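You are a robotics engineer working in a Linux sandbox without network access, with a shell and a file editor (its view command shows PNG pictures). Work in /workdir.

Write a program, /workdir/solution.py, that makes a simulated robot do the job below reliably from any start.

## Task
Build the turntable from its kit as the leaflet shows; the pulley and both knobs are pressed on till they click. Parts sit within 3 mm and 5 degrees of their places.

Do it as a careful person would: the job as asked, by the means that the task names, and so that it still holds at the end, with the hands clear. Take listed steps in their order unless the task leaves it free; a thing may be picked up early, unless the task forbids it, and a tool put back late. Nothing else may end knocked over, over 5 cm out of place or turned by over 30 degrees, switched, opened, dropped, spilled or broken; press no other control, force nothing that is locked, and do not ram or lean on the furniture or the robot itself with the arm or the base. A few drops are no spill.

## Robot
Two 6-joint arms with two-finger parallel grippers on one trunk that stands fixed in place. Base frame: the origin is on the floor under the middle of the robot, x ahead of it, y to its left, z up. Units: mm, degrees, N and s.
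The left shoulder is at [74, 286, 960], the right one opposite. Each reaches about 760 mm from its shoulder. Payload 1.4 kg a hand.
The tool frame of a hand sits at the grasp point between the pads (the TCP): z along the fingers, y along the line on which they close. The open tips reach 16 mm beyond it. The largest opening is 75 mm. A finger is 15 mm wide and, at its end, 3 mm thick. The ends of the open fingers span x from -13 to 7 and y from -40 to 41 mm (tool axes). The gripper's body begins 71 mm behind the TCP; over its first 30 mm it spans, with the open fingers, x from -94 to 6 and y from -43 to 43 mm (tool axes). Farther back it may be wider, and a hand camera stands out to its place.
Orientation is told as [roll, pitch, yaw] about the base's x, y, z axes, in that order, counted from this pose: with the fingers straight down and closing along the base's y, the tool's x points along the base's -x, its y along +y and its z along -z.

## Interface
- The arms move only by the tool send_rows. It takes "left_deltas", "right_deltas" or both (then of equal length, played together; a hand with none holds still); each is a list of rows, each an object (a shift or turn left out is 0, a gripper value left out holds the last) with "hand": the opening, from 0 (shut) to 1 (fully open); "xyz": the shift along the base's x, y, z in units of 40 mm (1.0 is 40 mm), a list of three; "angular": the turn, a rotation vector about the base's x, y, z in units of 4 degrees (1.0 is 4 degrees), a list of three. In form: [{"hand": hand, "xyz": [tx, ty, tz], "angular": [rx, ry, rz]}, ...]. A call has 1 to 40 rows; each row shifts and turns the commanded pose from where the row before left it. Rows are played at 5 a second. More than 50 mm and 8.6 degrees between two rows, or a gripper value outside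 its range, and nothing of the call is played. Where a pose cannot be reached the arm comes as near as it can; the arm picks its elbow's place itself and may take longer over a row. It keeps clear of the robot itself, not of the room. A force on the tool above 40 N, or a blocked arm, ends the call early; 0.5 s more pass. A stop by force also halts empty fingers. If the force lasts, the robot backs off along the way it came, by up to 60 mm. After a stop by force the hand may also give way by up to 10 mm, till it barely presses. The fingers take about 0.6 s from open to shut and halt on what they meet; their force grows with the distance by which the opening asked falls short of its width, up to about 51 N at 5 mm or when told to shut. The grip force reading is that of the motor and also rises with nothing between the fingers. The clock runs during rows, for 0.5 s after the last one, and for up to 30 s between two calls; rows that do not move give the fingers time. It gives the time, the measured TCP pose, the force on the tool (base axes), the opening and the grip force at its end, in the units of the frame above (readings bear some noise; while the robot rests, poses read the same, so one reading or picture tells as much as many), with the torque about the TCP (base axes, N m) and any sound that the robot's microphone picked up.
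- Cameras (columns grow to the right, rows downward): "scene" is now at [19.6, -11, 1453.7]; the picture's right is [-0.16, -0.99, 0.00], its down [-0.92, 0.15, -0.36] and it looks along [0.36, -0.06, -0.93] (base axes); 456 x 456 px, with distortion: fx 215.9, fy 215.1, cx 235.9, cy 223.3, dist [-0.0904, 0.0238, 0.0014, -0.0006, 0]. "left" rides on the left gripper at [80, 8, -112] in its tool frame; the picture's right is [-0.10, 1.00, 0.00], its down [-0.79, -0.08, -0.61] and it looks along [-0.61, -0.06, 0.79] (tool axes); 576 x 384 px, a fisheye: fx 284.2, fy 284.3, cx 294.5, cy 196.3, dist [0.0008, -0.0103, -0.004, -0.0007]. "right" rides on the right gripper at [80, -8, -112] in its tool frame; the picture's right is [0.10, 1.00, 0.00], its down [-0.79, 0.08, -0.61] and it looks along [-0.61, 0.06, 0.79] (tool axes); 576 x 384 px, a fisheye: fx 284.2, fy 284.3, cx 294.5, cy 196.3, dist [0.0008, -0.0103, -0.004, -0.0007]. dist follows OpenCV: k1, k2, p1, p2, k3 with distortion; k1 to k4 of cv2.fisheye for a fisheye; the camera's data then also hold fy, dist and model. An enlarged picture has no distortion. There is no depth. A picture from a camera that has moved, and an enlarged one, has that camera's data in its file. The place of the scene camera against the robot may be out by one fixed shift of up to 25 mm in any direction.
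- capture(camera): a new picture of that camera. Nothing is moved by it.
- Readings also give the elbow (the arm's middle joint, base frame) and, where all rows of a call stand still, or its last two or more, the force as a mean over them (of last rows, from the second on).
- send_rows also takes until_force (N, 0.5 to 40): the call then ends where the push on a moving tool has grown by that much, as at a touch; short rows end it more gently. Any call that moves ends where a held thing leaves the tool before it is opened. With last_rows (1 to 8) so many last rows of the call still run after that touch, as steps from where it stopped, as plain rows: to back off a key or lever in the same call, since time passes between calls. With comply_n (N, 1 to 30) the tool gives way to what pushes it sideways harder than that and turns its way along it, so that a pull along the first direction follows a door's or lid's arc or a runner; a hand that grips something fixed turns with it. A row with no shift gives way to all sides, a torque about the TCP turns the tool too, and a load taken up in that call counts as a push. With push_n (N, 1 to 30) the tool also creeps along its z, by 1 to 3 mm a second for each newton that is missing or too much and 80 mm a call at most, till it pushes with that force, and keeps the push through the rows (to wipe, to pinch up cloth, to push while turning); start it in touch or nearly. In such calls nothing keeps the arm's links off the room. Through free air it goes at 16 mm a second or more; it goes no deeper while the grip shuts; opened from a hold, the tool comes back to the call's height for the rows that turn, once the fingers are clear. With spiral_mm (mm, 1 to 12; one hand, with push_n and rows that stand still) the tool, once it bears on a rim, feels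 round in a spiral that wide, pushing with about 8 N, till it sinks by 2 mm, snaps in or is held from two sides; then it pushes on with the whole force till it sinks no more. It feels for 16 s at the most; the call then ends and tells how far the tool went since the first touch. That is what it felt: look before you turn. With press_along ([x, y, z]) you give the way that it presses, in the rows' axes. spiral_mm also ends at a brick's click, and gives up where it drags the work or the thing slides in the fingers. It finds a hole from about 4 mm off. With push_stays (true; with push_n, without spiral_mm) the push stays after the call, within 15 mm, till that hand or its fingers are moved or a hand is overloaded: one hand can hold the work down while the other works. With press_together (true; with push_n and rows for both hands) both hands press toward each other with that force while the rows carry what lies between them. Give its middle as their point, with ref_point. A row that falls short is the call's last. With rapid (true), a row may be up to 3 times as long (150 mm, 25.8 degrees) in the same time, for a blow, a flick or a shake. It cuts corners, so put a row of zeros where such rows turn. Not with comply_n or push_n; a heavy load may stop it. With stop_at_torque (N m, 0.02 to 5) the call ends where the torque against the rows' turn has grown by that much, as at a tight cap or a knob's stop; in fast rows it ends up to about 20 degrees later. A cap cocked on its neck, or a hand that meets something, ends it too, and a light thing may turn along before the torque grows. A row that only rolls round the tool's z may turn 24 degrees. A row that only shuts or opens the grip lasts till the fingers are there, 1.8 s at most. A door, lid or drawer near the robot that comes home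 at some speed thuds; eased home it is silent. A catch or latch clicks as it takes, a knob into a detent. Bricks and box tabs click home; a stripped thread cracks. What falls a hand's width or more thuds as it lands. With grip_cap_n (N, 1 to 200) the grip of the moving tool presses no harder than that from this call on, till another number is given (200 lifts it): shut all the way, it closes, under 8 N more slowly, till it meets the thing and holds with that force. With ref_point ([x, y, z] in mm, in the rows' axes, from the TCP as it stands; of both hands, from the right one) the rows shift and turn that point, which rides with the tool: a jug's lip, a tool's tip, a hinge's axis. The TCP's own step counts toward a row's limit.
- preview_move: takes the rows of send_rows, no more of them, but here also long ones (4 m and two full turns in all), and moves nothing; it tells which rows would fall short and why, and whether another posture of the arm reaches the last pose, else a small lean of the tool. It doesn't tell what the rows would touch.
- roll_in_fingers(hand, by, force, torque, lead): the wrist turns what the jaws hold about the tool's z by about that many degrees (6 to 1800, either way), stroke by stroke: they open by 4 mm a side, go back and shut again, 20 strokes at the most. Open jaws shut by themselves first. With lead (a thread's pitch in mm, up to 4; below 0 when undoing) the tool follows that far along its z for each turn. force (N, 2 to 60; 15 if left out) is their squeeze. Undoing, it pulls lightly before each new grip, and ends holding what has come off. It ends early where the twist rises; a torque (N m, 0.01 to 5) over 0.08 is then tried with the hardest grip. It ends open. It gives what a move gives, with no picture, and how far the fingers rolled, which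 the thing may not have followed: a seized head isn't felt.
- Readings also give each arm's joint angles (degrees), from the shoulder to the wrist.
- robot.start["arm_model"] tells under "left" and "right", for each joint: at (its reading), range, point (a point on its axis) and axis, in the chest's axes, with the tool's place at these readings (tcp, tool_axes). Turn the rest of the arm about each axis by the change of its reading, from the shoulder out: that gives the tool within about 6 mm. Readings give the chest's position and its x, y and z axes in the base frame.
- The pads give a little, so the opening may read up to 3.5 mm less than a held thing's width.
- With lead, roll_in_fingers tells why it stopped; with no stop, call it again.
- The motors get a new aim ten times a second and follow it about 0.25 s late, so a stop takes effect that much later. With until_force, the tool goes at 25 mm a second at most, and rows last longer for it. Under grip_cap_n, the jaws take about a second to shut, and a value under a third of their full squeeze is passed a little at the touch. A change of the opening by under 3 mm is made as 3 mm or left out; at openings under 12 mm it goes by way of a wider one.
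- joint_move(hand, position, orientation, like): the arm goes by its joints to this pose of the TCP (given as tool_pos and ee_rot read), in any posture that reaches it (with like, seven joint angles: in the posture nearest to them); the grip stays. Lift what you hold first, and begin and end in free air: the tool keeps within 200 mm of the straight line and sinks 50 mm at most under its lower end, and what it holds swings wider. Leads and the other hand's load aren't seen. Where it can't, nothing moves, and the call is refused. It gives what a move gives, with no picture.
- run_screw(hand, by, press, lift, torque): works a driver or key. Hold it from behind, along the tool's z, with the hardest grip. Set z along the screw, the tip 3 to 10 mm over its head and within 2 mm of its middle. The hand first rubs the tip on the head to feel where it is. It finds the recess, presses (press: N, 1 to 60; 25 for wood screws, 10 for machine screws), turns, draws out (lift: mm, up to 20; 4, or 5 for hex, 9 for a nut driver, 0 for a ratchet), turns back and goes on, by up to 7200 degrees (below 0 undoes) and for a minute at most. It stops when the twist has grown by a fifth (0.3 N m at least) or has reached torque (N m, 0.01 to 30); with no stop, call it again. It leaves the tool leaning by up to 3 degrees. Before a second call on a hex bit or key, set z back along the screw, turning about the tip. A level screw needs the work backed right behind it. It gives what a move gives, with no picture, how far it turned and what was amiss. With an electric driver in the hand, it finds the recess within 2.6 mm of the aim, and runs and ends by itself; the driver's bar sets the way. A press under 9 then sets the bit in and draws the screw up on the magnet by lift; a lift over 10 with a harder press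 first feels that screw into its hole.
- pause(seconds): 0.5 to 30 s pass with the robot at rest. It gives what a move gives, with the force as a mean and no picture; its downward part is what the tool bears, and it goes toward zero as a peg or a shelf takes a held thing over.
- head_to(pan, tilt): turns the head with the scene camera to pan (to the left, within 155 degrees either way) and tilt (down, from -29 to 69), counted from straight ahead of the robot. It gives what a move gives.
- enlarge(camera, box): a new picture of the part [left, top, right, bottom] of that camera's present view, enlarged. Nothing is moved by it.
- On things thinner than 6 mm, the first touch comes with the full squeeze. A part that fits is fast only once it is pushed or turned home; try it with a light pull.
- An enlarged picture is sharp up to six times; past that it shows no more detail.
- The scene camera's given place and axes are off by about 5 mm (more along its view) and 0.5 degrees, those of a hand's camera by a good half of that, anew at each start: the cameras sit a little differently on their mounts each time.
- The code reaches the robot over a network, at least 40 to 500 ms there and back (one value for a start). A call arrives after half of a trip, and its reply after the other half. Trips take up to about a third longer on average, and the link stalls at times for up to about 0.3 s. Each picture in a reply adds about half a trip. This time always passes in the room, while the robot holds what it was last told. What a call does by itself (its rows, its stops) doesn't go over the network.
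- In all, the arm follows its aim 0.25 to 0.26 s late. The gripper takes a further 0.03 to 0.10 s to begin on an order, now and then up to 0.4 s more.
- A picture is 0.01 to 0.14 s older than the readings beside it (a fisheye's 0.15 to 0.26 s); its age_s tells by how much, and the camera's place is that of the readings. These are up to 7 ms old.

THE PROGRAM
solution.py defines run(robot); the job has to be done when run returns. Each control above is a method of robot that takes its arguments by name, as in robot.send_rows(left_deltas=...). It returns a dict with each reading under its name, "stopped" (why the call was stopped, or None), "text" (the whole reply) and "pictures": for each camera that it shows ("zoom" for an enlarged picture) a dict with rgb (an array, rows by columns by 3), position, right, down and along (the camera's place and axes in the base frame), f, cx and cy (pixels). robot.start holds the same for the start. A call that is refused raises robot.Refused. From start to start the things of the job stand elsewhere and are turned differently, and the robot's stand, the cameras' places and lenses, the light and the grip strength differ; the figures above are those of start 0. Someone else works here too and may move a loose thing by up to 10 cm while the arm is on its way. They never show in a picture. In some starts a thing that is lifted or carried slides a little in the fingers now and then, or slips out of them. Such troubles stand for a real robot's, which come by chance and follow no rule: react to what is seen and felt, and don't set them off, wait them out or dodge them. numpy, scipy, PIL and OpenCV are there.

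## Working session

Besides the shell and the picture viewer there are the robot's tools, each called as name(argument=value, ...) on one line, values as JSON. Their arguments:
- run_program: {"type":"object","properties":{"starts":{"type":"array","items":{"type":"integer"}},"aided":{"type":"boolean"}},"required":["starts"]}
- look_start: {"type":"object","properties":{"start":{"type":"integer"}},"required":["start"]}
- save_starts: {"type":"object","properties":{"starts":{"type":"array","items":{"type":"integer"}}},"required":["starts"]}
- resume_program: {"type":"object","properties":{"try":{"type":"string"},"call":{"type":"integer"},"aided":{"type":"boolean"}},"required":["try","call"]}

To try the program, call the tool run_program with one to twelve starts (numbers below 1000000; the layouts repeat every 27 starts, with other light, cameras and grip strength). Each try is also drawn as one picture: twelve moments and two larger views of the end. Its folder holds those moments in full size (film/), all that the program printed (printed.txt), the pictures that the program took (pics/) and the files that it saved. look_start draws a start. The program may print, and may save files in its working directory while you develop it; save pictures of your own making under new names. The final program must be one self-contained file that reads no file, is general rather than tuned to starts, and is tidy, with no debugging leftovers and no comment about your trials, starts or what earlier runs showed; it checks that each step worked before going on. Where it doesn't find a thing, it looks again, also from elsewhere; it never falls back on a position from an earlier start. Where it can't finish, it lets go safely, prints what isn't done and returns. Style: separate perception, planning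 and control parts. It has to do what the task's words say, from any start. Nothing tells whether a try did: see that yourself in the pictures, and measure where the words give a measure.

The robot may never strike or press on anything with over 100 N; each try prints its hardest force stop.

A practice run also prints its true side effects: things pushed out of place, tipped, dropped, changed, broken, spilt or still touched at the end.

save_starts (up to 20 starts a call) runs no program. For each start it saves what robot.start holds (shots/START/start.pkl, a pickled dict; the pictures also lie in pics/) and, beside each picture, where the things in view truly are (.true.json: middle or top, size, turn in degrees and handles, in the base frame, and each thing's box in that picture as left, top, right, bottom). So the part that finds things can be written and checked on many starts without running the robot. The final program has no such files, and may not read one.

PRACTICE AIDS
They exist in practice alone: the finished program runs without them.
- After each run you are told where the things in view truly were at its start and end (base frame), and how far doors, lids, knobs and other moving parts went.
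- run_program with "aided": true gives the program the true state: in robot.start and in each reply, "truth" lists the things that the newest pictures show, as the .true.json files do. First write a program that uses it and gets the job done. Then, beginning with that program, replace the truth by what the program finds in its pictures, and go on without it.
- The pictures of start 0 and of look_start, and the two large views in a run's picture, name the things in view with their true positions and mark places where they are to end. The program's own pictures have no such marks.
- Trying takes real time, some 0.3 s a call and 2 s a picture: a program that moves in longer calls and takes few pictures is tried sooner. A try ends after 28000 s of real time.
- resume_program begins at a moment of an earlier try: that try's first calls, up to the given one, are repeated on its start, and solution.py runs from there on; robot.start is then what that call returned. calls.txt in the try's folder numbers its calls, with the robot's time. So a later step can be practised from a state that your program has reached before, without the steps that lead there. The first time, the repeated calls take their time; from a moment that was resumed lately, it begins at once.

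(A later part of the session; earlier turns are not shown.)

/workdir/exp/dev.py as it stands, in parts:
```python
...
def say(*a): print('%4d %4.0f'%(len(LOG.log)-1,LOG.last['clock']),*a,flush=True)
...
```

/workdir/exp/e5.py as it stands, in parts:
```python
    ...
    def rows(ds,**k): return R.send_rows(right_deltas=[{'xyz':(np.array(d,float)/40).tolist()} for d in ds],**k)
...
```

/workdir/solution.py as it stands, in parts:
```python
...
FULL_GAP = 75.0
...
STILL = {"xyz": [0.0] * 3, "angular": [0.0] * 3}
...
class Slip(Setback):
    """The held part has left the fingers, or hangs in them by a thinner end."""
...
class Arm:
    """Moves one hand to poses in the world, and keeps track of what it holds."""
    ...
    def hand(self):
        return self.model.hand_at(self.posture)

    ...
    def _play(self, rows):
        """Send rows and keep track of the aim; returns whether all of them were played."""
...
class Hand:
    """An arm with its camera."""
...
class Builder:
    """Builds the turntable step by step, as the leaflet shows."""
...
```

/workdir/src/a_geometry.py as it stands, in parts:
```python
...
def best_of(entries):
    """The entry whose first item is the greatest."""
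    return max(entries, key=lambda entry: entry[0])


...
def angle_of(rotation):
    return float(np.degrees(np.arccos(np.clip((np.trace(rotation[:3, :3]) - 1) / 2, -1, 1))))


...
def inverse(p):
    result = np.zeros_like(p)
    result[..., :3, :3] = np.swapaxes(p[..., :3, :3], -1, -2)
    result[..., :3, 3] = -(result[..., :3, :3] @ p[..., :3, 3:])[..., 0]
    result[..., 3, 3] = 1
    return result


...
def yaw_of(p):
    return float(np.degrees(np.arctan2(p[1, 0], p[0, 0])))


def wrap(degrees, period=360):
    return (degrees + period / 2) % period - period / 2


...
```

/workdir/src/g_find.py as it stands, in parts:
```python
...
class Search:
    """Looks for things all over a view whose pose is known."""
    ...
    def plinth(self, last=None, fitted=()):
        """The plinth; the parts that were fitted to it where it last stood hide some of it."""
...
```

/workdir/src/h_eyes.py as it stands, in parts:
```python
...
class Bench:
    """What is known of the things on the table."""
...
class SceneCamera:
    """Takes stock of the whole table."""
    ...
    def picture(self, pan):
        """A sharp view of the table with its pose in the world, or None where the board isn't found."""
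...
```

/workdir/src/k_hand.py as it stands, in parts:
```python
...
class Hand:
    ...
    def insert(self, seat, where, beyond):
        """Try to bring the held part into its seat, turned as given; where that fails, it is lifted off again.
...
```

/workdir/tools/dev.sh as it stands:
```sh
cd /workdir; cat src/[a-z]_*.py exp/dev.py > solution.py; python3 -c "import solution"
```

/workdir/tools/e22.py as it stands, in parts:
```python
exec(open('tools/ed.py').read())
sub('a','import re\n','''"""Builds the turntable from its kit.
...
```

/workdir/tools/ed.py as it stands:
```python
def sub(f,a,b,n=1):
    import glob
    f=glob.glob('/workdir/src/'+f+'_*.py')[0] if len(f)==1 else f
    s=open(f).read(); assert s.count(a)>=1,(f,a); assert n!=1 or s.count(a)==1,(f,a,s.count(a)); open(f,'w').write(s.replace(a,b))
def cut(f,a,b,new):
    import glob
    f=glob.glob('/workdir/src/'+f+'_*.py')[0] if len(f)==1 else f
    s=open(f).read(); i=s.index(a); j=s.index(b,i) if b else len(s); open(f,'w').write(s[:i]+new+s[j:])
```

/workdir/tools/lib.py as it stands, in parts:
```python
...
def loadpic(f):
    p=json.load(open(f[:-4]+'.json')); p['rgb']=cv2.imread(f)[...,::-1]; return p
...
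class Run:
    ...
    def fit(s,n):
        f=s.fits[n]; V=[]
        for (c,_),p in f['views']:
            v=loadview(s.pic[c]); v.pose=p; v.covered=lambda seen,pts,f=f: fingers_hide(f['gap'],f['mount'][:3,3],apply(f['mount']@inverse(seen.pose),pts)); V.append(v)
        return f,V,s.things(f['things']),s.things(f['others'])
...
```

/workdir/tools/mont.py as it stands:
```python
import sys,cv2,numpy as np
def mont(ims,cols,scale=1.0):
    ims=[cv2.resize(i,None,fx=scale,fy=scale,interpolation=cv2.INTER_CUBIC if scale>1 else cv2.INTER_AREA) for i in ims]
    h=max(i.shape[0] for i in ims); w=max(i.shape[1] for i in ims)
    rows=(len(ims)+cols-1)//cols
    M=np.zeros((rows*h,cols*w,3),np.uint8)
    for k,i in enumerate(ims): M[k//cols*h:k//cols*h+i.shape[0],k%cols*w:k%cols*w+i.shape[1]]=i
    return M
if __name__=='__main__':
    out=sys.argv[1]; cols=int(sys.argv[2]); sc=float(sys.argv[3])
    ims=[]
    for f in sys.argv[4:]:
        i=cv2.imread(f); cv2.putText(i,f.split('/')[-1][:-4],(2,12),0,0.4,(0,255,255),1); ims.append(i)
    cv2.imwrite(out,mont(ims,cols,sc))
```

```bash
cd /workdir && cat src/g_find.py
```

```text
# ============================================================================
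# Perception: finding the board, the plinth and the parts
# ============================================================================

BOARD_HEIGHT = 759.0
SMALL = 30.0        # the radius up to which a part may come to rest any way up
LIKELY, VERY_LIKELY = 0.45, 0.57        # merits of a guess
TABLE_AREA = np.array([[-230.0, -495.0], [310.0, 495.0]])
FIXTURES = [Thing(BOARD, np.eye(4), "board"), Thing(HOLDERS, np.eye(4), "holders")]
BARE_TABLE = Thing(Shape([block((2000, 2000), TABLE_Z - 300, TABLE_Z, None)]), np.eye(4), "table")
TABLE = Thing(Shape([*BARE_TABLE.shape.solids, block(2 * BOARD_HALF, -300, 0, None)]), np.eye(4), "table and board")
BEYOND = Thing(Shape([block((400, 2000), TABLE_Z, 110, None, (490, 0))]), np.eye(4), "whatever stands further back")


def find_board(view):
    """Set the view's pose in the world by the green board."""
    step = 5.0
    view.pose = view.told
    grid = lattice((-50, -1000), (1150, 1000), step, BOARD_HEIGHT)
    pixels = view.project(grid)
    red, green, blue = np.moveaxis(sample(view.tone, pixels), -1, 0)
    greenness = np.clip((green - red + 0.25) / 0.2, 0, 1) * (green > blue + 0.05) * view.holds(pixels)
    window = lattice((-350, -520), (350, 520), step)
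    best = (-np.inf, None)
    for yaw in range(-15, 16, 3):
        out = (np.abs(window @ turn(Z, yaw))[..., :2] - BOARD_HALF).max(-1)
        kernel = ((out > -40) & (out < -6)).astype(np.float32) - ((out > -6) & (out < 25))
        merit = cv2.filter2D(greenness.astype(np.float32), -1, kernel, borderType=cv2.BORDER_CONSTANT)
        if merit.max() > best[0]:
            best = (merit.max(), pose(turn(Z, yaw), grid.reshape(-1, 3)[merit.argmax()]))
    view.pose = inverse(best[1]) @ view.told
    locate_camera([view], FIXTURES[:1], spread(6, 0.5, 12, 2), np.zeros(3), step=3, tries=4000)


def find_leaflet(view):
    """The leaflet that leans behind the board, by its white margin against the wood."""
    warmth = np.ascontiguousarray(view.tone[..., 0] - view.tone[..., 2])
    margins = []
    for half, low in ((207, 4), (214, -6)):
        points = [(0, side * half, z) for side in (-1, 1) for z in range(10, 80, 10)]
        margins.append(apply(LEAFLET_LEAN, points + [(0, y, low) for y in range(-200, 201, 25)]))
    feet = lattice((BOARD_HALF[0], -250), (280, 250), 3, TABLE_Z + 2).reshape(-1, 3)
    best = (-np.inf, None)
    for yaw in np.arange(-7.5, 8, 1.5):
        inside, outside = (sample(warmth, view.project(feet[:, None] + m @ turn(Z, -yaw))) for m in margins)
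        merit = np.clip(outside - inside, -0.3, 0.3).mean(1) - inside.mean(1)
        if merit.max() > best[0]:
            best = (merit.max(), pose(turn(Z, yaw), feet[merit.argmax()]))
    return Thing(LEAFLET, best[1], "leaflet")


def resting(shape, rotation, level=0.0):
    """The pose of a shape that is turned so, has its middle over the origin and touches that level."""
    middle = rotation @ shape.middle
    return pose(rotation, (-middle[0], -middle[1], level - (shape.skin @ rotation[2]).min()))


def standing_poses(kind):
    if kind == "plinth":
        return [pose(turn(Z, yaw)) for yaw in range(0, 180, 3)]
    yaws = {"platter": range(0, 90, 5), "rest": range(0, 180, 15), "tone arm": range(0, 360, 4)}.get(kind, [0])
    return [resting(SHAPES[kind], turn(Z, yaw)) for yaw in yaws]


def any_poses(kind):
    """Poses in which a part stands, leans on the board's edge, lies or stands on its head."""
    poses = standing_poses(kind)
    if kind in ("platter", "mat"):
        return poses + [resting(SHAPES[kind], turn(Z, yaw) @ turn(Y, 8), TABLE_Z) for yaw in range(0, 360, 40)]
    if kind == "tone arm":
        tips = [turn(Y, roll) for roll in (-90, 60, 160)]
    elif kind == "rest":
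        tips = [turn(X, 90), turn(Y, 90)]
    else:
        tips = [turn(Y, LYING_TILT.get(kind, 90))] + [turn(Y, 70 if kind == "spindle" else 95)] * (kind in LYING_TILT)
    rotations = [turn(Z, yaw) @ tip for tip in tips for yaw in range(0, 360, 18 if SHAPES[kind].radius < SMALL else 8)]
    poses += [resting(SHAPES[kind], rotation) for rotation in rotations]
    if SHAPES[kind].radius < SMALL:
        poses += [resting(SHAPES[kind], turn(Z, yaw) @ turn(Y, tilt), TABLE_Z)
                  for tilt in (20, 35) for yaw in range(0, 360, 45)]
        poses.append(resting(SHAPES[kind], turn(X, 180)))
    return poses


def pose_doubt(thing, shift, tilt):
    """How far a thing may be off; round things need no turn about their axis."""
    return spread(shift, tilt, spin=tilt * (thing.name in SYMMETRY), axes=thing.pose[:3, :3])


def upended(thing):
    return thing.moved(turned_about(np.eye(4), turn(thing.pose[:3, 0], 180), thing.middle))


def righted(thing):
    return thing.moved(turned_about(np.eye(4), align(thing.pose[:3, 2], Z), thing.middle))


def gap_under(thing, supports):
    points = apply(thing.pose, thing.shape.skin)
    return float(min(support.distance(points).min() for support in supports))


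def leans_on_nothing(thing):
    """Whether a thing is tilted though it isn't at the board's edge."""
    off_edge = abs((np.abs(thing.middle[:2]) - BOARD_HALF).max()) > min(thing.shape.radius, 30) + 6
    return off_edge and 0.5 < abs(thing.pose[2, 2]) < 0.97


def overlap(a, b):
    """How deep two things would stand in each other."""
    if norm(a.middle - b.middle) > a.shape.radius + b.shape.radius:
        return 0.0
    depths = [-second.distance(apply(first.pose, first.shape.core)).min() for first, second in ((a, b), (b, a))]
    return max(depths)


@cache
def look_of(shape, bearing):
    """Edge points and then face points of a shape from far off, the edges' tangents and the faces' colours."""
    eye = shape.middle + 900 * unit(bearing)
    spacing = max(3.0, shape.radius / 16)
    points, tangents, _ = shape.edges(eye, spacing)
    apart = np.unique(np.floor(points / (0.8 * spacing)), axis=0, return_index=True)[1]
    inner, materials = shape.faces(eye, 16)
    return np.vstack([points[apart], inner]), tangents[apart], np.array([list(COLOURS).index(m) for m in materials])


class Search:
    """Looks for things all over a view whose pose is known."""

    def __init__(self, view, area=TABLE_AREA):
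        self.view, self.area = view, area
        self.free = np.ones((view.height, view.width), np.uint8)
        self.screens, self._layers = [], {}
        xx, xy, yy = np.moveaxis(view.steps, -1, 0)
        self.edges = []
        for angle in np.arange(8) * np.pi / 8:
            c, s = np.float32([np.cos(angle), np.sin(angle)])
            across = xx * (c * c) + xy * (2 * c * s) + yy * (s * s)
            power = np.maximum(across - 4 * (xx + yy - across), 0)
            self.edges.append((255 * power / (power + 1.5)).astype(np.uint8))
        pixels = view.project(lattice(20 - BOARD_HALF, BOARD_HALF - 20, 10))
        board = sample(view.tone, pixels[view.holds(pixels)]) if view.holds(pixels).any() else view.tone[0]
        greenness = board[:, 1] - board[:, 0]
        tone = view.tone - np.median(board[greenness > np.percentile(greenness, 90) - 0.1], 0)
        shades = (tone.mean(2), tone[..., 0] - tone[..., 1], tone[..., 1] - tone[..., 2])
        self.colours = {}
        for material, ranges in COLOURS.items():
            out = sum((np.clip(shade, *limits) - shade) ** 2 / np.float32(soft ** 2)
                      for shade, limits, soft in zip(shades, ranges, (0.3, 0.06, 0.08)))
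            self.colours[material] = (255 * np.exp(-out)).astype(np.uint8)
        self.colours["brass"] = np.maximum(self.colours["brass"], self.colours["gleaming brass"])

    def explain(self, thing):
        """Leave the part of the picture that a known thing takes up out of further scans."""
        if thing.name == "leaflet":
            self.screens = [thing]
            thing = thing.moved(pose(None, 50 * (thing.pose @ LEAFLET_LEAN)[:3, 2]))
        for solid in thing.shape.solids:
            corners = self.view.project(apply(thing.pose @ solid.frame, Shape.rim_points(solid)))
            if not any(hole.half[0] > 30 for hole in solid.holes):
                hull = cv2.convexHull(np.rint(np.clip(corners, -9999, 9999)).astype(np.int32))
                cv2.polylines(self.free, [hull], True, 0, 3)
                if solid.material not in ("wood", "cork"):
                    cv2.fillConvexPoly(self.free, hull, 0)
        self._layers = {}

    def layers(self, reach):
        """For each direction, how near an edge is, less what is common round there; then the colours."""
        if reach not in self._layers:
            disc = cv2.getStructuringElement(cv2.MORPH_ELLIPSE, (2 * reach + 1,) * 2)
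            near = [cv2.blur(cv2.dilate(edge * self.free, disc), (reach | 1,) * 2) for edge in self.edges]
            near = [cv2.addWeighted(n, 1, cv2.blur(n, (12 * reach + 1,) * 2), -0.8, 0) for n in near]
            self._layers[reach] = np.array(near + [colour * self.free for colour in self.colours.values()])
        return self._layers[reach]

    def scan(self, shape, poses, count):
        """The places where the shape, shifted about in one of the poses, matches best."""
        view, found = self.view, []
        slack = max(1.8, 0.04 * shape.radius)
        size = min(50 * slack, 0.3 * view.eye[2])
        cell = np.float32(lattice((-size / 2,) * 2, (size / 2,) * 2, 1.1 * slack).reshape(-1, 3))
        busy = cv2.blur((np.max(self.edges, 0) > 200) * self.free * np.float32(1), (41, 41))
        layers = self.layers(int(np.ceil(0.7 * slack * view.focal[0] / view.eye[2])))
        for centre in lattice(self.area[0] + size / 2, self.area[1] + size / 2, size).reshape(-1, 3):
            middles = view.project(centre + cell + apply(poses[0], shape.middle))
            shifts = cell[view.holds(middles) & ((sample(busy, middles) > 0.03) | (shape.radius > 120))]
            for screen in self.screens:
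                shifts = shifts[~screen.hides(view.eye, centre + shifts, 0)]
            for where in poses if len(shifts) else ():
                where = shifted(where, centre)
                pixels, slopes, layer, weights = self._pattern(shape, where)
                column, row = (np.int32(np.clip(shifts[:, :2] @ slopes[..., k] + pixels[:, k], 0, limit - 1))
                               for k, limit in enumerate((view.width, view.height)))
                merits = layers.take((layer * view.height + row) * view.width + column) @ weights
                for _ in range(2):
                    best = merits.argmax()
                    found.append((merits[best], shifted(where, shifts[best])))
                    merits[np.abs(shifts - shifts[best]).max(1) < 8 * slack] = 0
        kept = []
        for _, where in sorted(found, key=lambda entry: -entry[0])[:40 * count]:
            rivals = sum(norm(apply(where, shape.middle) - apply(k, shape.middle)) < 8 * slack for k in kept)
            if rivals <= count // 5:
                kept.append(where)
        return kept[:count]

    def _pattern(self, shape, where):
        """Points to look at, the layer to look in for each, and their weights."""
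        bearing = np.rint(5 * unit((self.view.eye - where[:3, 3]) @ where[:3, :3] - shape.middle))
        points, tangents, colours = look_of(shape, tuple(bearing))
        points, count = apply(where, points), len(tangents)
        pixels, *nudged = self.view.project(points + np.array([[0 * X], [X], [Y], [Z]]))
        slopes = np.array(nudged) - pixels
        runs = np.einsum("na,ank->nk", tangents @ where[:3, :3].T, slopes[:, :count])
        layer = np.concatenate([np.rint(np.arctan2(runs[:, 0], -runs[:, 1]) * 8 / np.pi) % 8, colours + 8])
        weights = np.where(layer < 8, 0.75 / count, 0.25 / len(colours))
        return np.float32(pixels + 0.5), np.float32(slopes[:2]), np.int32(layer), np.float32(weights)

    def likeness(self, thing, others):
        """How well the colours in the picture suit the thing, from 0 to 1."""
        points, materials = thing.shape.faces(apply(inverse(thing.pose), self.view.eye), 120)
        points, materials = apply(thing.pose, points), np.array(materials)
        shown = ~np.any([other.hides(self.view.eye, points, 0) for other in others], 0)
        kinds, counts = np.unique(materials[shown], return_counts=True)
        shares = [sample(self.colours[kind], self.view.project(points[shown & (materials == kind)])).mean()
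                  / (130 if kind in MIRRORING else 200) for kind in kinds]
        return np.minimum(shares, 1) @ np.sqrt(counts) / max(np.sqrt(counts).sum(), 1)

    def land(self, thing, supports):
        """Move a thing along the line of sight till it touches one of the supports."""
        ray = unit(thing.middle - self.view.eye)
        thing = thing.moved(pose(None, ray * (110 - thing.middle[2]) / ray[2]))
        for _ in range(12):
            thing = thing.moved(pose(None, ray * gap_under(thing, supports)))
        return thing

    def weigh(self, thing, known, refuted=()):
        """Fit a guess closely, on whatever may bear it; returns its merit and the thing.

        The merit is less where such a guess has failed before.
        """
        supports = [BARE_TABLE, TABLE] + [k for k in known if k.name in ("plinth", "mat", "platter")]
        best, last = (0.0, thing), np.inf
        for some in (supports[1:], supports[1:2], supports[:1]):
            landed = self.land(thing, some)
            foot = np.array([*landed.middle[:2], landed.bottom])
            balanced = len(some) == 1 or min(support.distance(foot) for support in some) < 3
            if balanced and landed.bottom < last - 2 and gap_under(landed, supports) > -4:
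                best, last = best_of([best, self._settle(landed, known, some)]), landed.bottom
        merit, thing = best
        failures = sum(wrong.name == thing.name and norm(wrong.middle - thing.middle) < 15 for wrong in refuted)
        return merit - 0.12 * failures, thing

    def weigh_all_ways(self, thing, known, refuted=()):
        """The best of the ways in which a part may rest where this one is seen."""
        shape, ways = thing.shape, [thing, upended(thing)]
        if shape.radius < SMALL:
            ways += [Thing(shape, shifted(where, thing.middle - apply(where, shape.middle)), thing.name)
                     for where in any_poses(thing.name)]
        return best_of(self.weigh(way, known, refuted) for way in ways)

    def _settle(self, thing, known, supports):
        for shift, tilt in ((1.5, 100 / thing.shape.radius), (0.7, 50 / thing.shape.radius)):
            thing = self.land(thing, supports)
            doubt = pose_doubt(thing, shift * max(1, thing.shape.radius / 50), tilt)
            doubt = across(doubt, unit(thing.middle - self.view.eye))
            fit = Fit([self.view], [thing], doubt, known, tries=500, step=2.5)
            thing = thing.moved(fit.motion)
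        in_view = self.view.holds(self.view.project(apply(thing.pose, thing.shape.skin))).mean()
        on_table = np.all((thing.middle[:2] > TABLE_AREA[0]) & (thing.middle[:2] < TABLE_AREA[1]))
        if on_table * in_view * fit.count < max(15, 0.4 * len(Outline(self.view, [thing], step=2.5).points)):
            return 0.0, thing
        own = sample(self.free, fit.outlines[0].pixels).mean()
        usual = 0.92 + 0.08 * thing.pose[2, 2] - 0.15 * leans_on_nothing(thing)
        return fit.score * usual * min(1, 0.5 + 0.7 * own) * (0.45 + 0.55 * self.likeness(thing, known)), thing

    def plinth(self, last=None, fitted=()):
        """The plinth; the parts that were fitted to it where it last stood hide some of it."""
        deck = Shape([block(DECK_SIZE, 10, DECK_Z, "wood", rims=TOP)])
        guesses = [shifted(where @ pose(turn(Z, yaw)), shift * X)
                   for where, yaw, shift in product(self.scan(deck, standing_poses("plinth"), 2), (0, 180), (0, 16))]
        best = (0.45, None)
        for where in guesses + ([last.pose] if last else []):
            thing = Thing(PLINTH, where, "plinth")
            for doubt in (spread(6, 0, 0, 1.5), spread(2, 0, 0, 0.7)):
                covers = [part.moved(thing.pose @ inverse(last.pose)) for part in fitted]
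                fit = Fit([self.view], [thing], doubt, covers, tries=1000, step=2.5)
                thing = thing.moved(fit.motion)
            best = best_of([best, (fit.score, thing)])
        print("   plinth", round(best[0], 2))  # DEV
        return best[1]

    def parts(self, kinds, known, guesses, refuted, least=LIKELY):
        """As many as can be found of the listed parts, standing ones first; the guesses get some credit."""
        known, wanted, found = list(known), list(kinds), []
        weighed = [(merit + 0.05, thing) for merit, thing in (self.weigh(guess, known, refuted) for guess in guesses)]
        for poses, count, enough in ((standing_poses, 3, 0.62), (any_poses, 12, least)):
            for thing in known[1:]:
                self.explain(thing)
            for kind in sorted(set(wanted)):
                places = self.scan(SHAPES[kind], poses(kind), count + wanted.count(kind) - 1)
                ways = [self.weigh(Thing(SHAPES[kind], where, kind), known, refuted) for where in places]
                if ways and poses is any_poses:
                    ways.append(self.weigh_all_ways(best_of(ways)[1], known, refuted))
                weighed += ways
            self.weighed = weighed  # DEV
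            for merit, thing in sorted(weighed, key=lambda entry: -entry[0] - 0.001 * entry[1].shape.radius):
                if merit > enough and thing.name in wanted and all(overlap(thing, k) < 2.5 for k in known[2:]):
                    wanted.remove(thing.name)
                    thing.merit = merit  # DEV
                    thing.seen_from = self.view.eye
                    known.append(thing)
                    found.append(thing)
        return found
```

```bash
cd /workdir && python - <<'E'
exec(open('tools/ed.py').read())
sub('g','''        """The plinth; the parts that were fitted to it where it last stood hide some of it."""''','''        """The plinth. Parts that were fitted to it where it last stood hide too much of it to tell its front."""''')
sub('g','''        best = (0.45, None)
        for where in guesses + ([last.pose] if last else []):
''','''        if fitted:
            guesses = [where for where in guesses if angle_of(where @ inverse(last.pose)) < 90]
        best = (0.45, None)
        for where in guesses + ([last.pose] if last else []):
''')
sub('g','''            best = best_of([best, (fit.score, thing)])
''','''            best = best_of([best, (fit.score, thing)])
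            print("   plinth? %.2f %.0f" % (fit.score, yaw_of(thing.pose)), end="")  # DEV
''')
E
sh tools/dev.sh; cat tools/scene.py; cat tools/lib.py
```

```text
import sys; sys.path.insert(0,'/workdir/tools')
from lib import *
def scene(run,fit,label,B=None):
    """bench from the things and others of a locate fit"""
    log,F=pickle.load(open(f'/workdir/runs/{run}/log.pkl','rb'))
    f=[f for f in F if f['what']=='locate' and f['n']<=fit][-1]
    b=Bench(); fitted=[]
    for n,p in f['things']:
        if n=='plinth': b.plinth=Thing(PLINTH,p,n)
        elif n in SHAPES: fitted.append(Thing(SHAPES[n],p,n))
    for s,t in zip(BUILD_ORDER,fitted): b.fitted[s.label]=t
    for n,p in f['others']:
        if n=='leaflet': b.leaflet=Thing(LEAFLET,p,n)
        else: b.loose.append(Thing(SHAPES[n],p,n))
    B=B or {24:(535,50,759),25:(485,50,759),26:(535,100,759)}.get(int(run.split('start')[1])%27); B=B and np.array(B)
    if B is None: B=pickle.load(open('/workdir/layouts/%d.pkl'%(int(run.split('start')[1])%27),'rb'))[1]
    b.trunk=Thing(TRUNK,pose(None,(0,0,960)-B),'trunk')
    M={h:ArmModel((0,0,960),h) for h,r in ARM_ROOTS.items()}
    for m in M.values(): m.base=pose(None,-B)
    H={h:m.hand_at(Hand.PARKED*(np.sign(ARM_ROOTS[h][1]),1,1,1,1,np.sign(ARM_ROOTS[h][1]))) for h,m in M.items()}
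    for s in BUILD_ORDER[len(fitted):]:
        if s.label==label: return b,M,H,s
        b.loose.remove([p for p in b.loose if p.name==s.kind][0]); b.fitted[s.label]=Thing(SHAPES[s.kind],b.place_of(s),s.kind)
def options(b,M,p,n=8,opening=10):
    G=grips_for(p.name); hands=(p.pose@equal_turns(5)[None]@G.poses[:,None]).reshape(-1,4,4); gi=np.repeat(np.arange(len(G.poses)),72)
    ok=(hands[:,2,2]<0); hands,gi=hands[ok],gi[ok]
    for side,m in M.items():
        sp=m.posture_for(hands)[1]; sp2=m.posture_for(shifted(hands,25*Z))[1]; k=np.flatnonzero(sp>-0.01)
        if not len(k): print(side,'none'); continue
        O=b.obstacles(p); room=np.full((len(O),len(k)),30.)
        for j,o in enumerate(O):
            for rows,balls,d in distances(hand_balls(hands[k],G.widths[gi[k]]+opening),HAND_RADII+30,[o]): np.minimum.at(room[j],rows,d-HAND_RADII[balls])
        r=room.min(0); merit=np.minimum(r,sp[k]*1.0)
        for i in np.argsort(-merit)[:n]:
            h=hands[k[i]]; print(side,'spare %.1f/%.1f room %.1f'%(sp[k[i]],sp2[k[i]],r[i]),O[room[:,i].argmin()].name,'lean %.0f'%angle_between(h[:3,2],-Z),'roll %.0f'%np.degrees(np.arcsin(h[2,1])),m.posture_for(h)[0].round(0))
if __name__=='__main__':
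    b,M,H,seat=scene(sys.argv[1],int(sys.argv[2]),sys.argv[3]); p=[p for p in b.loose if p.name==seat.kind][0]; print(seat.label,p.pose[:3,3],p.pose[:3,2],p.bottom); options(b,M,p,5)
import glob,os,json,pickle,sys,time
for _f in sorted(glob.glob('/workdir/src/[a-y]_*.py')):
    exec(compile(open(_f).read(),_f,'exec'))
from mont import mont
np.set_printoptions(precision=2,suppress=True,linewidth=170)
def loadpic(f):
    p=json.load(open(f[:-4]+'.json')); p['rgb']=cv2.imread(f)[...,::-1]; return p
def loadview(f): return View(loadpic(f))
def save(name,rgb): cv2.imwrite('/workdir/v/'+name+'.png',np.ascontiguousarray(rgb[...,::-1]) if rgb.ndim==3 else rgb)
def truth(s):
    T={}
    for c in ['scene','left','right']:
        for t in json.load(open(f'/workdir/shots/{s%27}/pics/000_{c}.true.json'))['things']:
            T[(t['name'],tuple(t['centre']))]=t
    return list(T.values())
def draw(view,things,others=(),scale=1,step=3,crop=None,img=None):
    o=Outline(view,things,others,step); sup=o.support()
    im=view.rgb if img is None else img; off=np.zeros(2)
    if crop is not None:
        c=np.rint(view.project(things[0].middle) if np.isscalar(crop) else crop[:2]).astype(int); h=crop if np.isscalar(crop) else crop[2]
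        im=cv2.getRectSubPix(im,(2*h+1,2*h+1),(float(c[0]),float(c[1]))); off=c-h
    im=cv2.resize(im,None,fx=scale,fy=scale,interpolation=cv2.INTER_CUBIC)
    for p,s in zip(o.pixels,sup):
        q=(p-off+0.5)*scale-0.5
        cv2.circle(im,(int(q[0]*16),int(q[1]*16)),10,(0,255,255) if s>0.4 else (255,0,255),-1,cv2.LINE_AA,4)
    return im
def find_board_dev(v,s):
    B=np.array([t for t in truth(s) if 'board' in t['name']][0]['centre'],float); B[2]=759
    v.pose=shifted(v.told,-B)
    P=[t for t in truth(s) if 'plinth' in t['name']][0]
    pl=Thing(PLINTH,pose(turn(Z,P['yaw']),[P['centre'][0]-B[0],P['centre'][1]-B[1],0]),'plinth')
    base=[Thing(BOARD,np.eye(4)),Thing(HOLDERS,np.eye(4))]
    f=locate_camera([v],base,spread(12,0.5),np.zeros(3),[pl],step=10,tries=4000)
    f=locate_camera([v],base,spread(2,0.3),np.zeros(3),[pl],step=6)
    return B,pl,base,f
def rd(r,h): return pose(Rotation.from_euler('xyz',r[h+'_ee_rot'],degrees=True).as_matrix()@FINGERS_DOWN,r[h+'_tool_pos'])
def plot(E,labels=(),size=(1700,250),lim=None):
    E=np.array(E,float).reshape(len(E),-1); W,H=size; im=np.full((H,W,3),255,np.uint8); lo,hi=(E.min(),E.max()) if lim is None else lim
    fy=lambda y:H-8-(y-lo)/(hi-lo+1e-9)*(H-16); xs=np.linspace(30,W-5,len(E)); st=10**np.floor(np.log10((hi-lo)/1.5+1e-9))
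    for y in np.arange(np.ceil(lo/st)*st,hi+1e-9,st): cv2.line(im,(0,int(fy(y))),(W,int(fy(y))),(210,210,210)); cv2.putText(im,'%g'%round(y,4),(0,int(fy(y))),0,.35,(0,0,0))
    for k in range(E.shape[1]): cv2.polylines(im,[np.c_[xs,fy(E[:,k])].astype(np.int32)],False,[(220,0,0),(0,160,0),(0,0,255),(0,0,0),(200,0,200),(0,170,170)][k%6],1,cv2.LINE_AA)
    for i,t in labels: cv2.putText(im,str(t),(int(xs[i]),10),0,.35,(0,0,0)); cv2.line(im,(int(xs[i]),0),(int(xs[i]),H),(230,230,230))
    return im
def short(n): return 'tone arm' if n=='tone arm' else 'idler' if 'idler' in n else n.split()[-1]
def mosaic(d): return stitch([loadview(f) for f in sorted(glob.glob(f'/workdir/runs/{d}/pics/*zoom.png'))[:10]])
class Run:
    def __init__(s,d):
        s.d=d=glob.glob(f'/workdir/runs/{d}')[-1]; calls=[l.split() for l in open(d+'/calls.txt') if l.strip()]
        s.pic=dict(zip([int(c[0]) for c in calls if c[3] in('capture','enlarge')],sorted([f for f in glob.glob(d+'/pics/*.png') if '/000_' not in f],key=lambda f:int(os.path.basename(f).split('_')[0]))))
        if os.path.exists(d+'/log.pkl'): s.log,s.fits=pickle.load(open(d+'/log.pkl','rb'))
    def im(s,c): return cv2.imread(s.pic[c])[...,::-1].copy()
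    def things(s,L): return [Thing({'board':BOARD,'holders':HOLDERS,'plinth':PLINTH,'leaflet':LEAFLET,**SHAPES}[n],p,n) for n,p in L]
    def fit(s,n):
        f=s.fits[n]; V=[]
        for (c,_),p in f['views']:
            v=loadview(s.pic[c]); v.pose=p; v.covered=lambda seen,pts,f=f: fingers_hide(f['gap'],f['mount'][:3,3],apply(f['mount']@inverse(seen.pose),pts)); V.append(v)
        return f,V,s.things(f['things']),s.things(f['others'])
    def draw(s,n,k=-1,before=False):
        f,V,T,O=s.fit(n); im=draw(V[k],T if before else [t.moved(f['motion']) for t in T],O,step=6); cv2.putText(im,'%s #%d %s %.2f'%(s.d.split('/')[-1],n,f['what'],f['score']),(4,18),0,.6,(255,255,0),2); return im
```

```bash
cd /workdir && cat > tools/flip.py <<'E'
import sys,io,contextlib,re; sys.path.insert(0,'/workdir/tools')
from lib import *
class Fake:
    def __init__(s,r,first=0): s.r=r; s.calls=iter([c for c in sorted(r.pic) if c>=first])
    def head_to(s,**k): pass
    def capture(s,camera): return {'pictures':{camera:loadpic(s.r.pic[next(s.calls)])}}
    def enlarge(s,**k): return {'pictures':{'zoom':loadpic(s.r.pic[next(s.calls)])}}
if __name__=='__main__':
  for pat in sys.argv[1:]:
    for d in sorted(glob.glob(f'/workdir/runs/{pat}_*')):
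        r=Run(d.split('/')[-1]); v=SceneCamera(Fake(r),Bench()).picture(0)
        o=io.StringIO()
        with contextlib.redirect_stdout(o): p=Search(v).plinth()
        S=np.array(re.findall(r'plinth\? (\S+) (-?\d+)',o.getvalue()),float); same=np.abs(wrap(S[:,1]-yaw_of(p.pose)))<20
        print(d.split('start')[1],'%.2f/%.2f'%(S[same,0].max(),S[~same,0].max()),end='; ',flush=True)
E
export OMP_NUM_THREADS=1; (python tools/flip.py 020 021 > /tmp/f1 2>&1 &  python tools/flip.py 023 024 > /tmp/f2 2>&1; wait); cat /tmp/f1 /tmp/f2; echo; grep -h "^   plinth" runs/02[0-4]*/printed.txt | sort | uniq -c | head -5
```

```text
106 0.84/0.58; 53 0.88/0.60; 54 0.82/0.58; 55 0.82/0.56; 79 0.85/0.59; 80 0.85/0.58; 133 0.84/0.59; 56 0.85/0.59; 57 0.82/0.58; 59 0.84/0.58; 60 0.81/0.58; 61 0.75/0.51; 62 0.79/0.52; 63 0.86/0.61; 64 0.84/0.58; 65 0.82/0.58; 66 0.82/0.58; 67 0.80/0.57; 69 0.84/0.58; 70 0.85/0.59; 71 0.85/0.59; 72 0.86/0.60; 73 0.86/0.58; 74 0.77/0.51; 75 0.84/0.57; 76 0.80/0.56; 77 0.83/0.57; 78 0.83/0.58; 81 0.82/0.57; 82 0.81/0.56; 83 0.84/0.60; 84 0.82/0.57; 85 0.80/0.54; 86 0.86/0.59; 87 0.84/0.59; 88 0.73/0.48; 89 0.77/0.52; 90 0.86/0.61; 91 0.84/0.58; 92 0.84/0.58; 93 0.83/0.58; 94 0.81/0.57; 
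      4    plinth 0.73
      4    plinth 0.74
      3    plinth 0.75
      2    plinth 0.76
      5    plinth 0.77
```

```bash
cd /workdir && ls exp; python - <<'E'
exec(open('tools/ed.py').read())
sub('g','''            print("   plinth? %.2f %.0f" % (fit.score, yaw_of(thing.pose)), end="")  # DEV
''','')
E
cat > exp/drop.py <<'E'
# test only: the fingers are opened in mid-carry, once for about half of the parts
_carry=Hand.carry; _play=Arm._play; _fit2=Builder.fit; DROP=dict(due=False,now=False,rng=None)
def _fit_(self,seat):
    if DROP['rng'] is None: DROP['rng']=np.random.default_rng(int(self.robot.start['pictures']['scene']['rgb'].sum()))
    DROP['due']=DROP['rng'].uniform()<0.5
    return _fit2(self,seat)
def _carry_(self,where):
    DROP['now'],DROP['due']=DROP['due'],False
    return _carry(self,where)
def _play_(self,rows):
    if DROP['now'] and self.part:
        DROP['now']=False; rng=DROP['rng']
        k=int(rng.integers(1,7) if rng.uniform()<0.65 else rng.integers(1,max(len(rows)-3,2))); k=min(k,len(rows)-2,36)
        name,self.part=self.part.name,None
        _play(self,rows[:k]+[{**rows[k],'hand':min((self.gap+10)/FULL_GAP,1)}]+rows[k+1:k+2]+[STILL])
        say('FAKE DROP',name,k,len(rows),self.hand[:3,3])
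        _play(self,[{**STILL,'hand':min((self.gap+10)/FULL_GAP,1)},STILL,STILL,{**STILL,'hand':0.0},STILL])
        raise Slip('fake')
    return _play(self,rows)
Hand.carry=_carry_; Arm._play=_play_; Builder.fit=_fit_
E
cat src/[a-z]_*.py exp/dev.py exp/drop.py > solution.py; python3 -c "import solution"; cp -r src bak/src_025
```

```text
common.py
deaf.py
dev.py
e1.py
e2.py
e3.py
e4.py
e5.py
e6.py
```

run_program(starts=[88,95,96,97,98,99,100,101])

```text
start 88: the program ran to its end; ended at 1374 s after 400 calls; force stops 0; side effects: kitdeck bearing on the floor; picture: runs/025_start88/film.png
truly, at the start (base frame, mm): turntable plinth middle [534.0, -16.0, 797.0], turned 178.0 degrees; brass bearing middle [444.0, -567.0, 764.0], turned -5.0 degrees; steel spindle middle [341.0, -460.0, 793.0], turned 23.0 degrees; spoked platter middle [441.0, 206.0, 766.0], turned -90.0 degrees; cork mat middle [680.0, 278.0, 766.0], turned 64.0 degrees; record weight middle [433.0, -211.0, 772.0], turned 157.0 degrees; blue motor middle [345.0, -281.0, 782.0], turned -71.0 degrees; idler wheel middle [503.0, -283.0, 764.0], turned 75.0 degrees; arm pillar middle [342.0, -45.0, 796.0], turned -30.0 degrees; arm rest middle [542.0, -364.0, 793.0], turned -90.0 degrees; tone arm middle [628.0, -398.0, 771.0], turned 0.0 degrees; counterweight ring middle [350.0, -352.0, 766.0], turned 21.0 degrees; brass pulley middle [374.0, -394.0, 767.0], turned -127.0 degrees; cream knob middle [690.0, -399.0, 767.0], turned -87.0 degrees; cream knob middle [401.0, -295.0, 767.0], turned -133.0 degrees; turntable kit board middle [529.0, -94.0, 766.0], turned -90.0 degrees
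truly, at the end (base frame, mm):

start 95: the program ran to its end; ended at 1153 s after 373 calls; force stops 0; side effects: none; picture: runs/025_start95/film.png
truly, at the start (base frame, mm): turntable plinth middle [533.0, 43.0, 797.0], turned 100.0 degrees; brass bearing middle [436.0, -231.0, 774.0], turned -67.0 degrees; steel spindle middle [348.0, -65.0, 793.0], turned -52.0 degrees; spoked platter middle [419.0, 424.0, 766.0], turned -153.0 degrees; cork mat middle [648.0, 345.0, 766.0], turned -163.0 degrees; record weight middle [319.0, -316.0, 772.0], turned -150.0 degrees; blue motor middle [301.0, 22.0, 782.0], turned 148.0 degrees; idler wheel middle [300.0, -146.0, 764.0], turned 99.0 degrees; arm pillar middle [659.0, -296.0, 796.0], turned -178.0 degrees; arm rest middle [500.0, -220.0, 793.0], turned -90.0 degrees; tone arm middle [586.0, -253.0, 771.0], turned 0.0 degrees; counterweight ring middle [364.0, -255.0, 766.0], turned -10.0 degrees; brass pulley middle [331.0, -25.0, 767.0], turned -91.0 degrees; cream knob middle [459.0, -398.0, 763.0], turned -151.0 degrees; cream knob middle [660.0, -236.0, 767.0], turned -96.0 degrees; turntable kit board middle [485.0, 50.0, 766.0], turned -90.0 degrees
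truly, at the end (base frame, mm): turntable plinth middle [533.0, 43.0, 797.0], turned 100.0 degrees; brass bearing middle [551.0, 11.0, 796.0], turned 73.0 degrees; steel spindle middle [348.0, -65.0, 793.0], turned -52.0 degrees; spoked platter middle [419.0, 424.0, 766.0], turned -153.0 degrees; cork mat middle [648.0, 345.0, 766.0], turned -163.0 degrees; record weight middle [319.0, -316.0, 772.0], turned -150.0 degrees; blue motor middle [301.0, 22.0, 782.0], turned 148.0 degrees; idler wheel middle [300.0, -146.0, 764.0], turned 99.0 degrees; arm pillar middle [659.0, -296.0, 796.0], turned -178.0 degrees; arm rest middle [500.0, -220.0, 793.0], turned -90.0 degrees; tone arm middle [586.0, -253.0, 771.0], turned 0.0 degrees; counterweight ring middle [364.0, -255.0, 766.0], turned -10.0 degrees; brass pulley middle [331.0, -25.0, 767.0], turned -91.0 degrees; cream knob middle [459.0, -398.0, 763.0], turned -151.0 degrees; cream knob middle [660.0, -236.0, 767.0], turned -96.0 degrees

start 96: the program ran to its end; ended at 1091 s after 926 calls; force stops 0; side effects: none; picture: runs/025_start96/film.png
truly, at the start (base frame, mm): turntable plinth middle [465.0, -50.0, 797.0], turned -90.0 degrees; brass bearing middle [538.0, -431.0, 774.0], turned -179.0 degrees; steel spindle middle [524.0, -231.0, 793.0], turned 5.0 degrees; spoked platter middle [395.0, 250.0, 766.0], turned -90.0 degrees; cork mat middle [637.0, 281.0, 766.0], turned -89.0 degrees; record weight middle [370.0, -417.0, 772.0], turned -92.0 degrees; blue motor middle [425.0, -352.0, 782.0], turned -2.0 degrees; idler wheel middle [489.0, -383.0, 764.0], turned -12.0 degrees; arm pillar middle [626.0, -61.0, 796.0], turned -13.0 degrees; arm rest middle [500.0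, -320.0, 793.0], turned -90.0 degrees; tone arm middle [586.0, -353.0, 771.0], turned 0.0 degrees; counterweight ring middle [306.0, -256.0, 766.0], turned 41.0 degrees; cream knob middle [309.0, -388.0, 767.0], turned 20.0 degrees; cream knob middle [344.0, -480.0, 767.0], turned -29.0 degrees; turntable kit board middle [485.0, -50.0, 766.0], turned -90.0 degrees
truly, at the end (base frame, mm): turntable plinth middle [465.0, -50.0, 797.0], turned -90.0 degrees; steel spindle middle [453.0, -15.0, 823.0], turned -114.0 degrees; spoked platter middle [453.0, -15.0, 822.0], turned -90.0 degrees; cork mat middle [453.0, -15.0, 836.0], turned -129.0 degrees; record weight middle [454.0, -15.0, 857.0], turned -152.0 degrees; blue motor middle [550.0, 60.0, 804.0], turned 9.0 degrees; idler wheel middle [525.0, 57.0, 822.0], turned 38.0 degrees; arm pillar middle [527.0, -158.0, 818.0], turned -23.0 degrees; arm rest middle [445.0, -158.0, 815.0], turned -90.0 degrees; tone arm middle [464.0, -163.0, 845.0], turned -90.0 degrees; counterweight ring middle [558.0, -158.0, 846.0], turned -12.0 degrees; brass pulley middle [550.0, 60.0, 823.0], turned 158.0 degrees; cream knob middle [373.0, 78.0, 809.0], turned 151.0 degrees; cream knob middle [373.0, -122.0, 809.0], turned 61.0 degrees

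start 97: the program ran to its end; ended at 1702 s after 967 calls; force stops 0; side effects: none; picture: runs/025_start97/film.png
truly, at the start (base frame, mm): turntable plinth middle [415.0, 50.0, 797.0], turned -90.0 degrees; brass bearing middle [342.0, -149.0, 774.0], turned -36.0 degrees; steel spindle middle [283.0, -275.0, 793.0], turned 140.0 degrees; spoked platter middle [345.0, 350.0, 766.0], turned -90.0 degrees; cork mat middle [578.0, 371.0, 766.0], turned -106.0 degrees; record weight middle [440.0, -312.0, 772.0], turned 76.0 degrees; blue motor middle [253.0, -44.0, 782.0], turned 108.0 degrees; idler wheel middle [384.0, -246.0, 764.0], turned 90.0 degrees; arm pillar middle [472.0, -177.0, 796.0], turned 87.0 degrees; arm rest middle [450.0, -220.0, 793.0], turned -90.0 degrees; tone arm middle [536.0, -253.0, 771.0], turned 0.0 degrees; counterweight ring middle [586.0, -306.0, 766.0], turned 100.0 degrees; brass pulley middle [590.0, -260.0, 767.0], turned -25.0 degrees; cream knob middle [314.0, -409.0, 762.0], turned 174.0 degrees; cream knob middle [593.0, -188.0, 767.0], turned -164.0 degrees; turntable kit board middle [435.0, 50.0, 766.0], turned -90.0 degrees
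truly, at the end (base frame, mm): turntable plinth middle [415.0, 50.0, 797.0], turned -90.0 degrees; brass bearing middle [403.0, 86.0, 796.0], turned 106.0 degrees; steel spindle middle [403.0, 86.0, 823.0], turned 109.0 degrees; spoked platter middle [403.0, 86.0, 822.0], turned -90.0 degrees; cork mat middle [436.0, 104.0, 855.0], turned -150.0 degrees; record weight middle [440.0, -312.0, 772.0], turned 76.0 degrees; blue motor middle [500.0, 160.0, 804.0], turned 110.0 degrees; idler wheel middle [475.0, 157.0, 822.0], turned 151.0 degrees; arm pillar middle [472.0, -177.0, 796.0], turned 87.0 degrees; arm rest middle [450.0, -220.0, 793.0], turned -90.0 degrees; tone arm middle [536.0, -253.0, 771.0], turned 0.0 degrees; counterweight ring middle [586.0, -306.0, 766.0], turned 100.0 degrees; brass pulley middle [500.0, 160.0, 823.0], turned -16.0 degrees; cream knob middle [323.0, -22.0, 809.0], turned -52.0 degrees; cream knob middle [323.0, 178.0, 809.0], turned -74.0 degrees

start 98: the program ran to its end; ended at 1730 s after 746 calls; force stops 0; side effects: kitdeck idler on the floor; picture: runs/025_start98/film.png
truly, at the start (base frame, mm): turntable plinth middle [495.0, 82.0, 797.0], turned 84.0 degrees; brass bearing middle [497.0, -231.0, 774.0], turned -132.0 degrees; steel spindle middle [581.0, -265.0, 793.0], turned 88.0 degrees; spoked platter middle [443.0, 408.0, 766.0], turned 172.0 degrees; cork mat middle [704.0, 400.0, 766.0], turned -176.0 degrees; record weight middle [367.0, -359.0, 772.0], turned -54.0 degrees; blue motor middle [673.0, -85.0, 782.0], turned -56.0 degrees; idler wheel middle [647.0, -394.0, 763.0], turned 81.0 degrees; arm pillar middle [395.0, -266.0, 796.0], turned 54.0 degrees; arm rest middle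 [550.0, -220.0, 793.0], turned -90.0 degrees; tone arm middle [636.0, -253.0, 771.0], turned 0.0 degrees; counterweight ring middle [358.0, -133.0, 766.0], turned 50.0 degrees; brass pulley middle [454.0, -162.0, 767.0], turned 103.0 degrees; cream knob middle [444.0, -354.0, 767.0], turned 37.0 degrees; cream knob middle [501.0, -285.0, 767.0], turned -30.0 degrees; turntable kit board middle [535.0, 50.0, 766.0], turned -90.0 degrees
truly, at the end (base frame, mm): turntable plinth middle [495.0, 82.0, 797.0], turned 84.0 degrees; brass bearing middle [504.0, 47.0, 796.0], turned -170.0 degrees; steel spindle middle [504.0, 47.0, 823.0], turned 112.0 degrees; spoked platter middle [443.0, 408.0, 766.0], turned 172.0 degrees; cork mat middle [704.0, 400.0, 766.0], turned -176.0 degrees; record weight middle [367.0, -359.0, 772.0], turned -54.0 degrees; blue motor middle [400.0, -19.0, 804.0], turned -71.0 degrees; idler wheel middle [-735.0, -1141.0, 15.0], turned -27.0 degrees; arm pillar middle [395.0, -266.0, 796.0], turned 54.0 degrees; arm rest middle [550.0, -220.0, 793.0], turned -90.0 degrees; tone arm middle [636.0, -253.0, 771.0], turned 0.0 degrees; counterweight ring middle [358.0, -133.0, 766.0], turned 50.0 degrees; brass pulley middle [400.0, -19.0, 823.0], turned 107.0 degrees; cream knob middle [574.0, -54.0, 809.0], turned 59.0 degrees; cream knob middle [594.0, 145.0, 809.0], turned 4.0 degrees

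start 99: the program ran to its end; ended at 1399 s after 1008 calls; force stops 0; side effects: none; picture: runs/025_start99/film.png
truly, at the start (base frame, mm): turntable plinth middle [465.0, -100.0, 797.0], turned -90.0 degrees; brass bearing middle [401.0, -444.0, 774.0], turned 60.0 degrees; steel spindle middle [373.0, -545.0, 784.0], turned 102.0 degrees; spoked platter middle [395.0, 200.0, 766.0], turned -90.0 degrees; cork mat middle [637.0, 192.0, 766.0], turned -43.0 degrees; record weight middle [308.0, -521.0, 772.0], turned 43.0 degrees; blue motor middle [384.0, -287.0, 782.0], turned 92.0 degrees; idler wheel middle [301.0, -276.0, 764.0], turned -25.0 degrees; arm pillar middle [719.0, -426.0, 764.0], turned -94.0 degrees; arm rest middle [500.0, -370.0, 793.0], turned -90.0 degrees; tone arm middle [586.0, -403.0, 771.0], turned 0.0 degrees; counterweight ring middle [471.0, -433.0, 766.0], turned -73.0 degrees; cream knob middle [453.0, -530.0, 767.0], turned -92.0 degrees; cream knob middle [409.0, -366.0, 767.0], turned -147.0 degrees; turntable kit board middle [485.0, -100.0, 766.0], turned -90.0 degrees
truly, at the end (base frame, mm): turntable plinth middle [465.0, -100.0, 797.0], turned -90.0 degrees; steel spindle middle [452.0, -66.0, 823.0], turned 170.0 degrees; spoked platter middle [452.0, -66.0, 822.0], turned -90.0 degrees; cork mat middle [453.0, -66.0, 836.0], turned -72.0 degrees; record weight middle [453.0, -66.0, 857.0], turned 104.0 degrees; blue motor middle [549.0, 9.0, 804.0], turned 102.0 degrees; idler wheel middle [525.0, 7.0, 822.0], turned -76.0 degrees; arm pillar middle [527.0, -208.0, 818.0], turned -56.0 degrees; arm rest middle [445.0, -208.0, 815.0], turned -90.0 degrees; tone arm middle [463.0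, -215.0, 845.0], turned -89.0 degrees; counterweight ring middle [558.0, -207.0, 846.0], turned -66.0 degrees; brass pulley middle [549.0, 9.0, 823.0], turned 124.0 degrees; cream knob middle [373.0, 28.0, 809.0], turned -52.0 degrees; cream knob middle [373.0, -172.0, 809.0], turned -127.0 degrees

start 100: the program ran to its end; ended at 1407 s after 1032 calls; force stops 0; side effects: none; picture: runs/025_start100/film.png
truly, at the start (base frame, mm): turntable plinth middle [411.0, -40.0, 797.0], turned -90.0 degrees; brass bearing middle [246.0, -213.0, 774.0], turned 9.0 degrees; steel spindle middle [588.0, -383.0, 793.0], turned -50.0 degrees; spoked platter middle [340.0, 240.0, 766.0], turned 20.0 degrees; cork mat middle [573.0, 292.0, 766.0], turned -103.0 degrees; record weight middle [362.0, -399.0, 772.0], turned 119.0 degrees; blue motor middle [533.0, -527.0, 766.0], turned -9.0 degrees; idler wheel middle [588.0, -303.0, 764.0], turned 77.0 degrees; arm pillar middle [561.0, 29.0, 796.0], turned -97.0 degrees; arm rest middle [444.0, -311.0, 793.0], turned -90.0 degrees; tone arm middle [530.0, -344.0, 771.0], turned 0.0 degrees; counterweight ring middle [295.0, -419.0, 766.0], turned 155.0 degrees; cream knob middle [323.0, -473.0, 767.0], turned 35.0 degrees; cream knob middle [578.0, -196.0, 767.0], turned 18.0 degrees; turntable kit board middle [431.0, -41.0, 766.0], turned -90.0 degrees
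truly, at the end (base frame, mm): turntable plinth middle [411.0, -40.0, 797.0], turned -90.0 degrees; steel spindle middle [399.0, -5.0, 823.0], turned 117.0 degrees; spoked platter middle [400.0, -6.0, 822.0], turned -90.0 degrees; cork mat middle [399.0, -6.0, 836.0], turned -53.0 degrees; record weight middle [399.0, -5.0, 857.0], turned 179.0 degrees; blue motor middle [496.0, 69.0, 804.0], turned 84.0 degrees; idler wheel middle [471.0, 66.0, 822.0], turned 113.0 degrees; arm pillar middle [472.0, -149.0, 818.0], turned -128.0 degrees; arm rest middle [390.0, -148.0, 815.0], turned -90.0 degrees; tone arm middle [409.0, -155.0, 845.0], turned -90.0 degrees; counterweight ring middle [504.0, -149.0, 846.0], turned 113.0 degrees; brass pulley middle [496.0, 69.0, 823.0], turned 127.0 degrees; cream knob middle [320.0, 88.0, 809.0], turned 75.0 degrees; cream knob middle [319.0, -112.0, 809.0], turned 58.0 degrees

start 101: the program ran to its end; ended at 2264 s after 994 calls; force stops 0; side effects: kitdeck knob0 on the floor; picture: runs/025_start101/film.png
truly, at the start (base frame, mm): turntable plinth middle [483.0, 136.0, 797.0], turned -97.0 degrees; brass bearing middle [437.0, -222.0, 774.0], turned 156.0 degrees; steel spindle middle [394.0, -333.0, 793.0], turned 98.0 degrees; spoked platter middle [395.0, 400.0, 766.0], turned -90.0 degrees; cork mat middle [637.0, 438.0, 766.0], turned -58.0 degrees; record weight middle [355.0, -250.0, 772.0], turned -90.0 degrees; blue motor middle [486.0, -327.0, 782.0], turned 165.0 degrees; idler wheel middle [286.0, -216.0, 761.0], turned -97.0 degrees; arm pillar middle [365.0, -108.0, 796.0], turned -170.0 degrees; arm rest middle [500.0, -170.0, 793.0], turned -90.0 degrees; tone arm middle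 [586.0, -203.0, 771.0], turned 0.0 degrees; counterweight ring middle [288.0, -270.0, 763.0], turned 109.0 degrees; brass pulley middle [318.0, -360.0, 758.0], turned 175.0 degrees; cream knob middle [286.0, -105.0, 763.0], turned 129.0 degrees; cream knob middle [684.0, -195.0, 763.0], turned 176.0 degrees; turntable kit board middle [485.0, 100.0, 766.0], turned -90.0 degrees
truly, at the end (base frame, mm): turntable plinth middle [482.0, 136.0, 797.0], turned -97.0 degrees; brass bearing middle [475.0, 172.0, 796.0], turned -171.0 degrees; steel spindle middle [475.0, 173.0, 823.0], turned 111.0 degrees; spoked platter middle [395.0, 400.0, 766.0], turned -90.0 degrees; cork mat middle [637.0, 438.0, 766.0], turned -58.0 degrees; record weight middle [355.0, -250.0, 772.0], turned -90.0 degrees; blue motor middle [580.0, 234.0, 804.0], turned -142.0 degrees; idler wheel middle [286.0, -216.0, 761.0], turned -97.0 degrees; arm pillar middle [365.0, -108.0, 796.0], turned -170.0 degrees; arm rest middle [500.0, -170.0, 793.0], turned -90.0 degrees; tone arm middle [586.0, -203.0, 771.0], turned 0.0 degrees; counterweight ring middle [288.0, -270.0, 763.0], turned 109.0 degrees; brass pulley middle [580.0, 234.0, 823.0], turned -96.0 degrees; cream knob middle [-59.0, -649.0, 12.0], turned 161.0 degrees; cream knob middle [407.0, 274.0, 809.0], turned -173.0 degrees
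```

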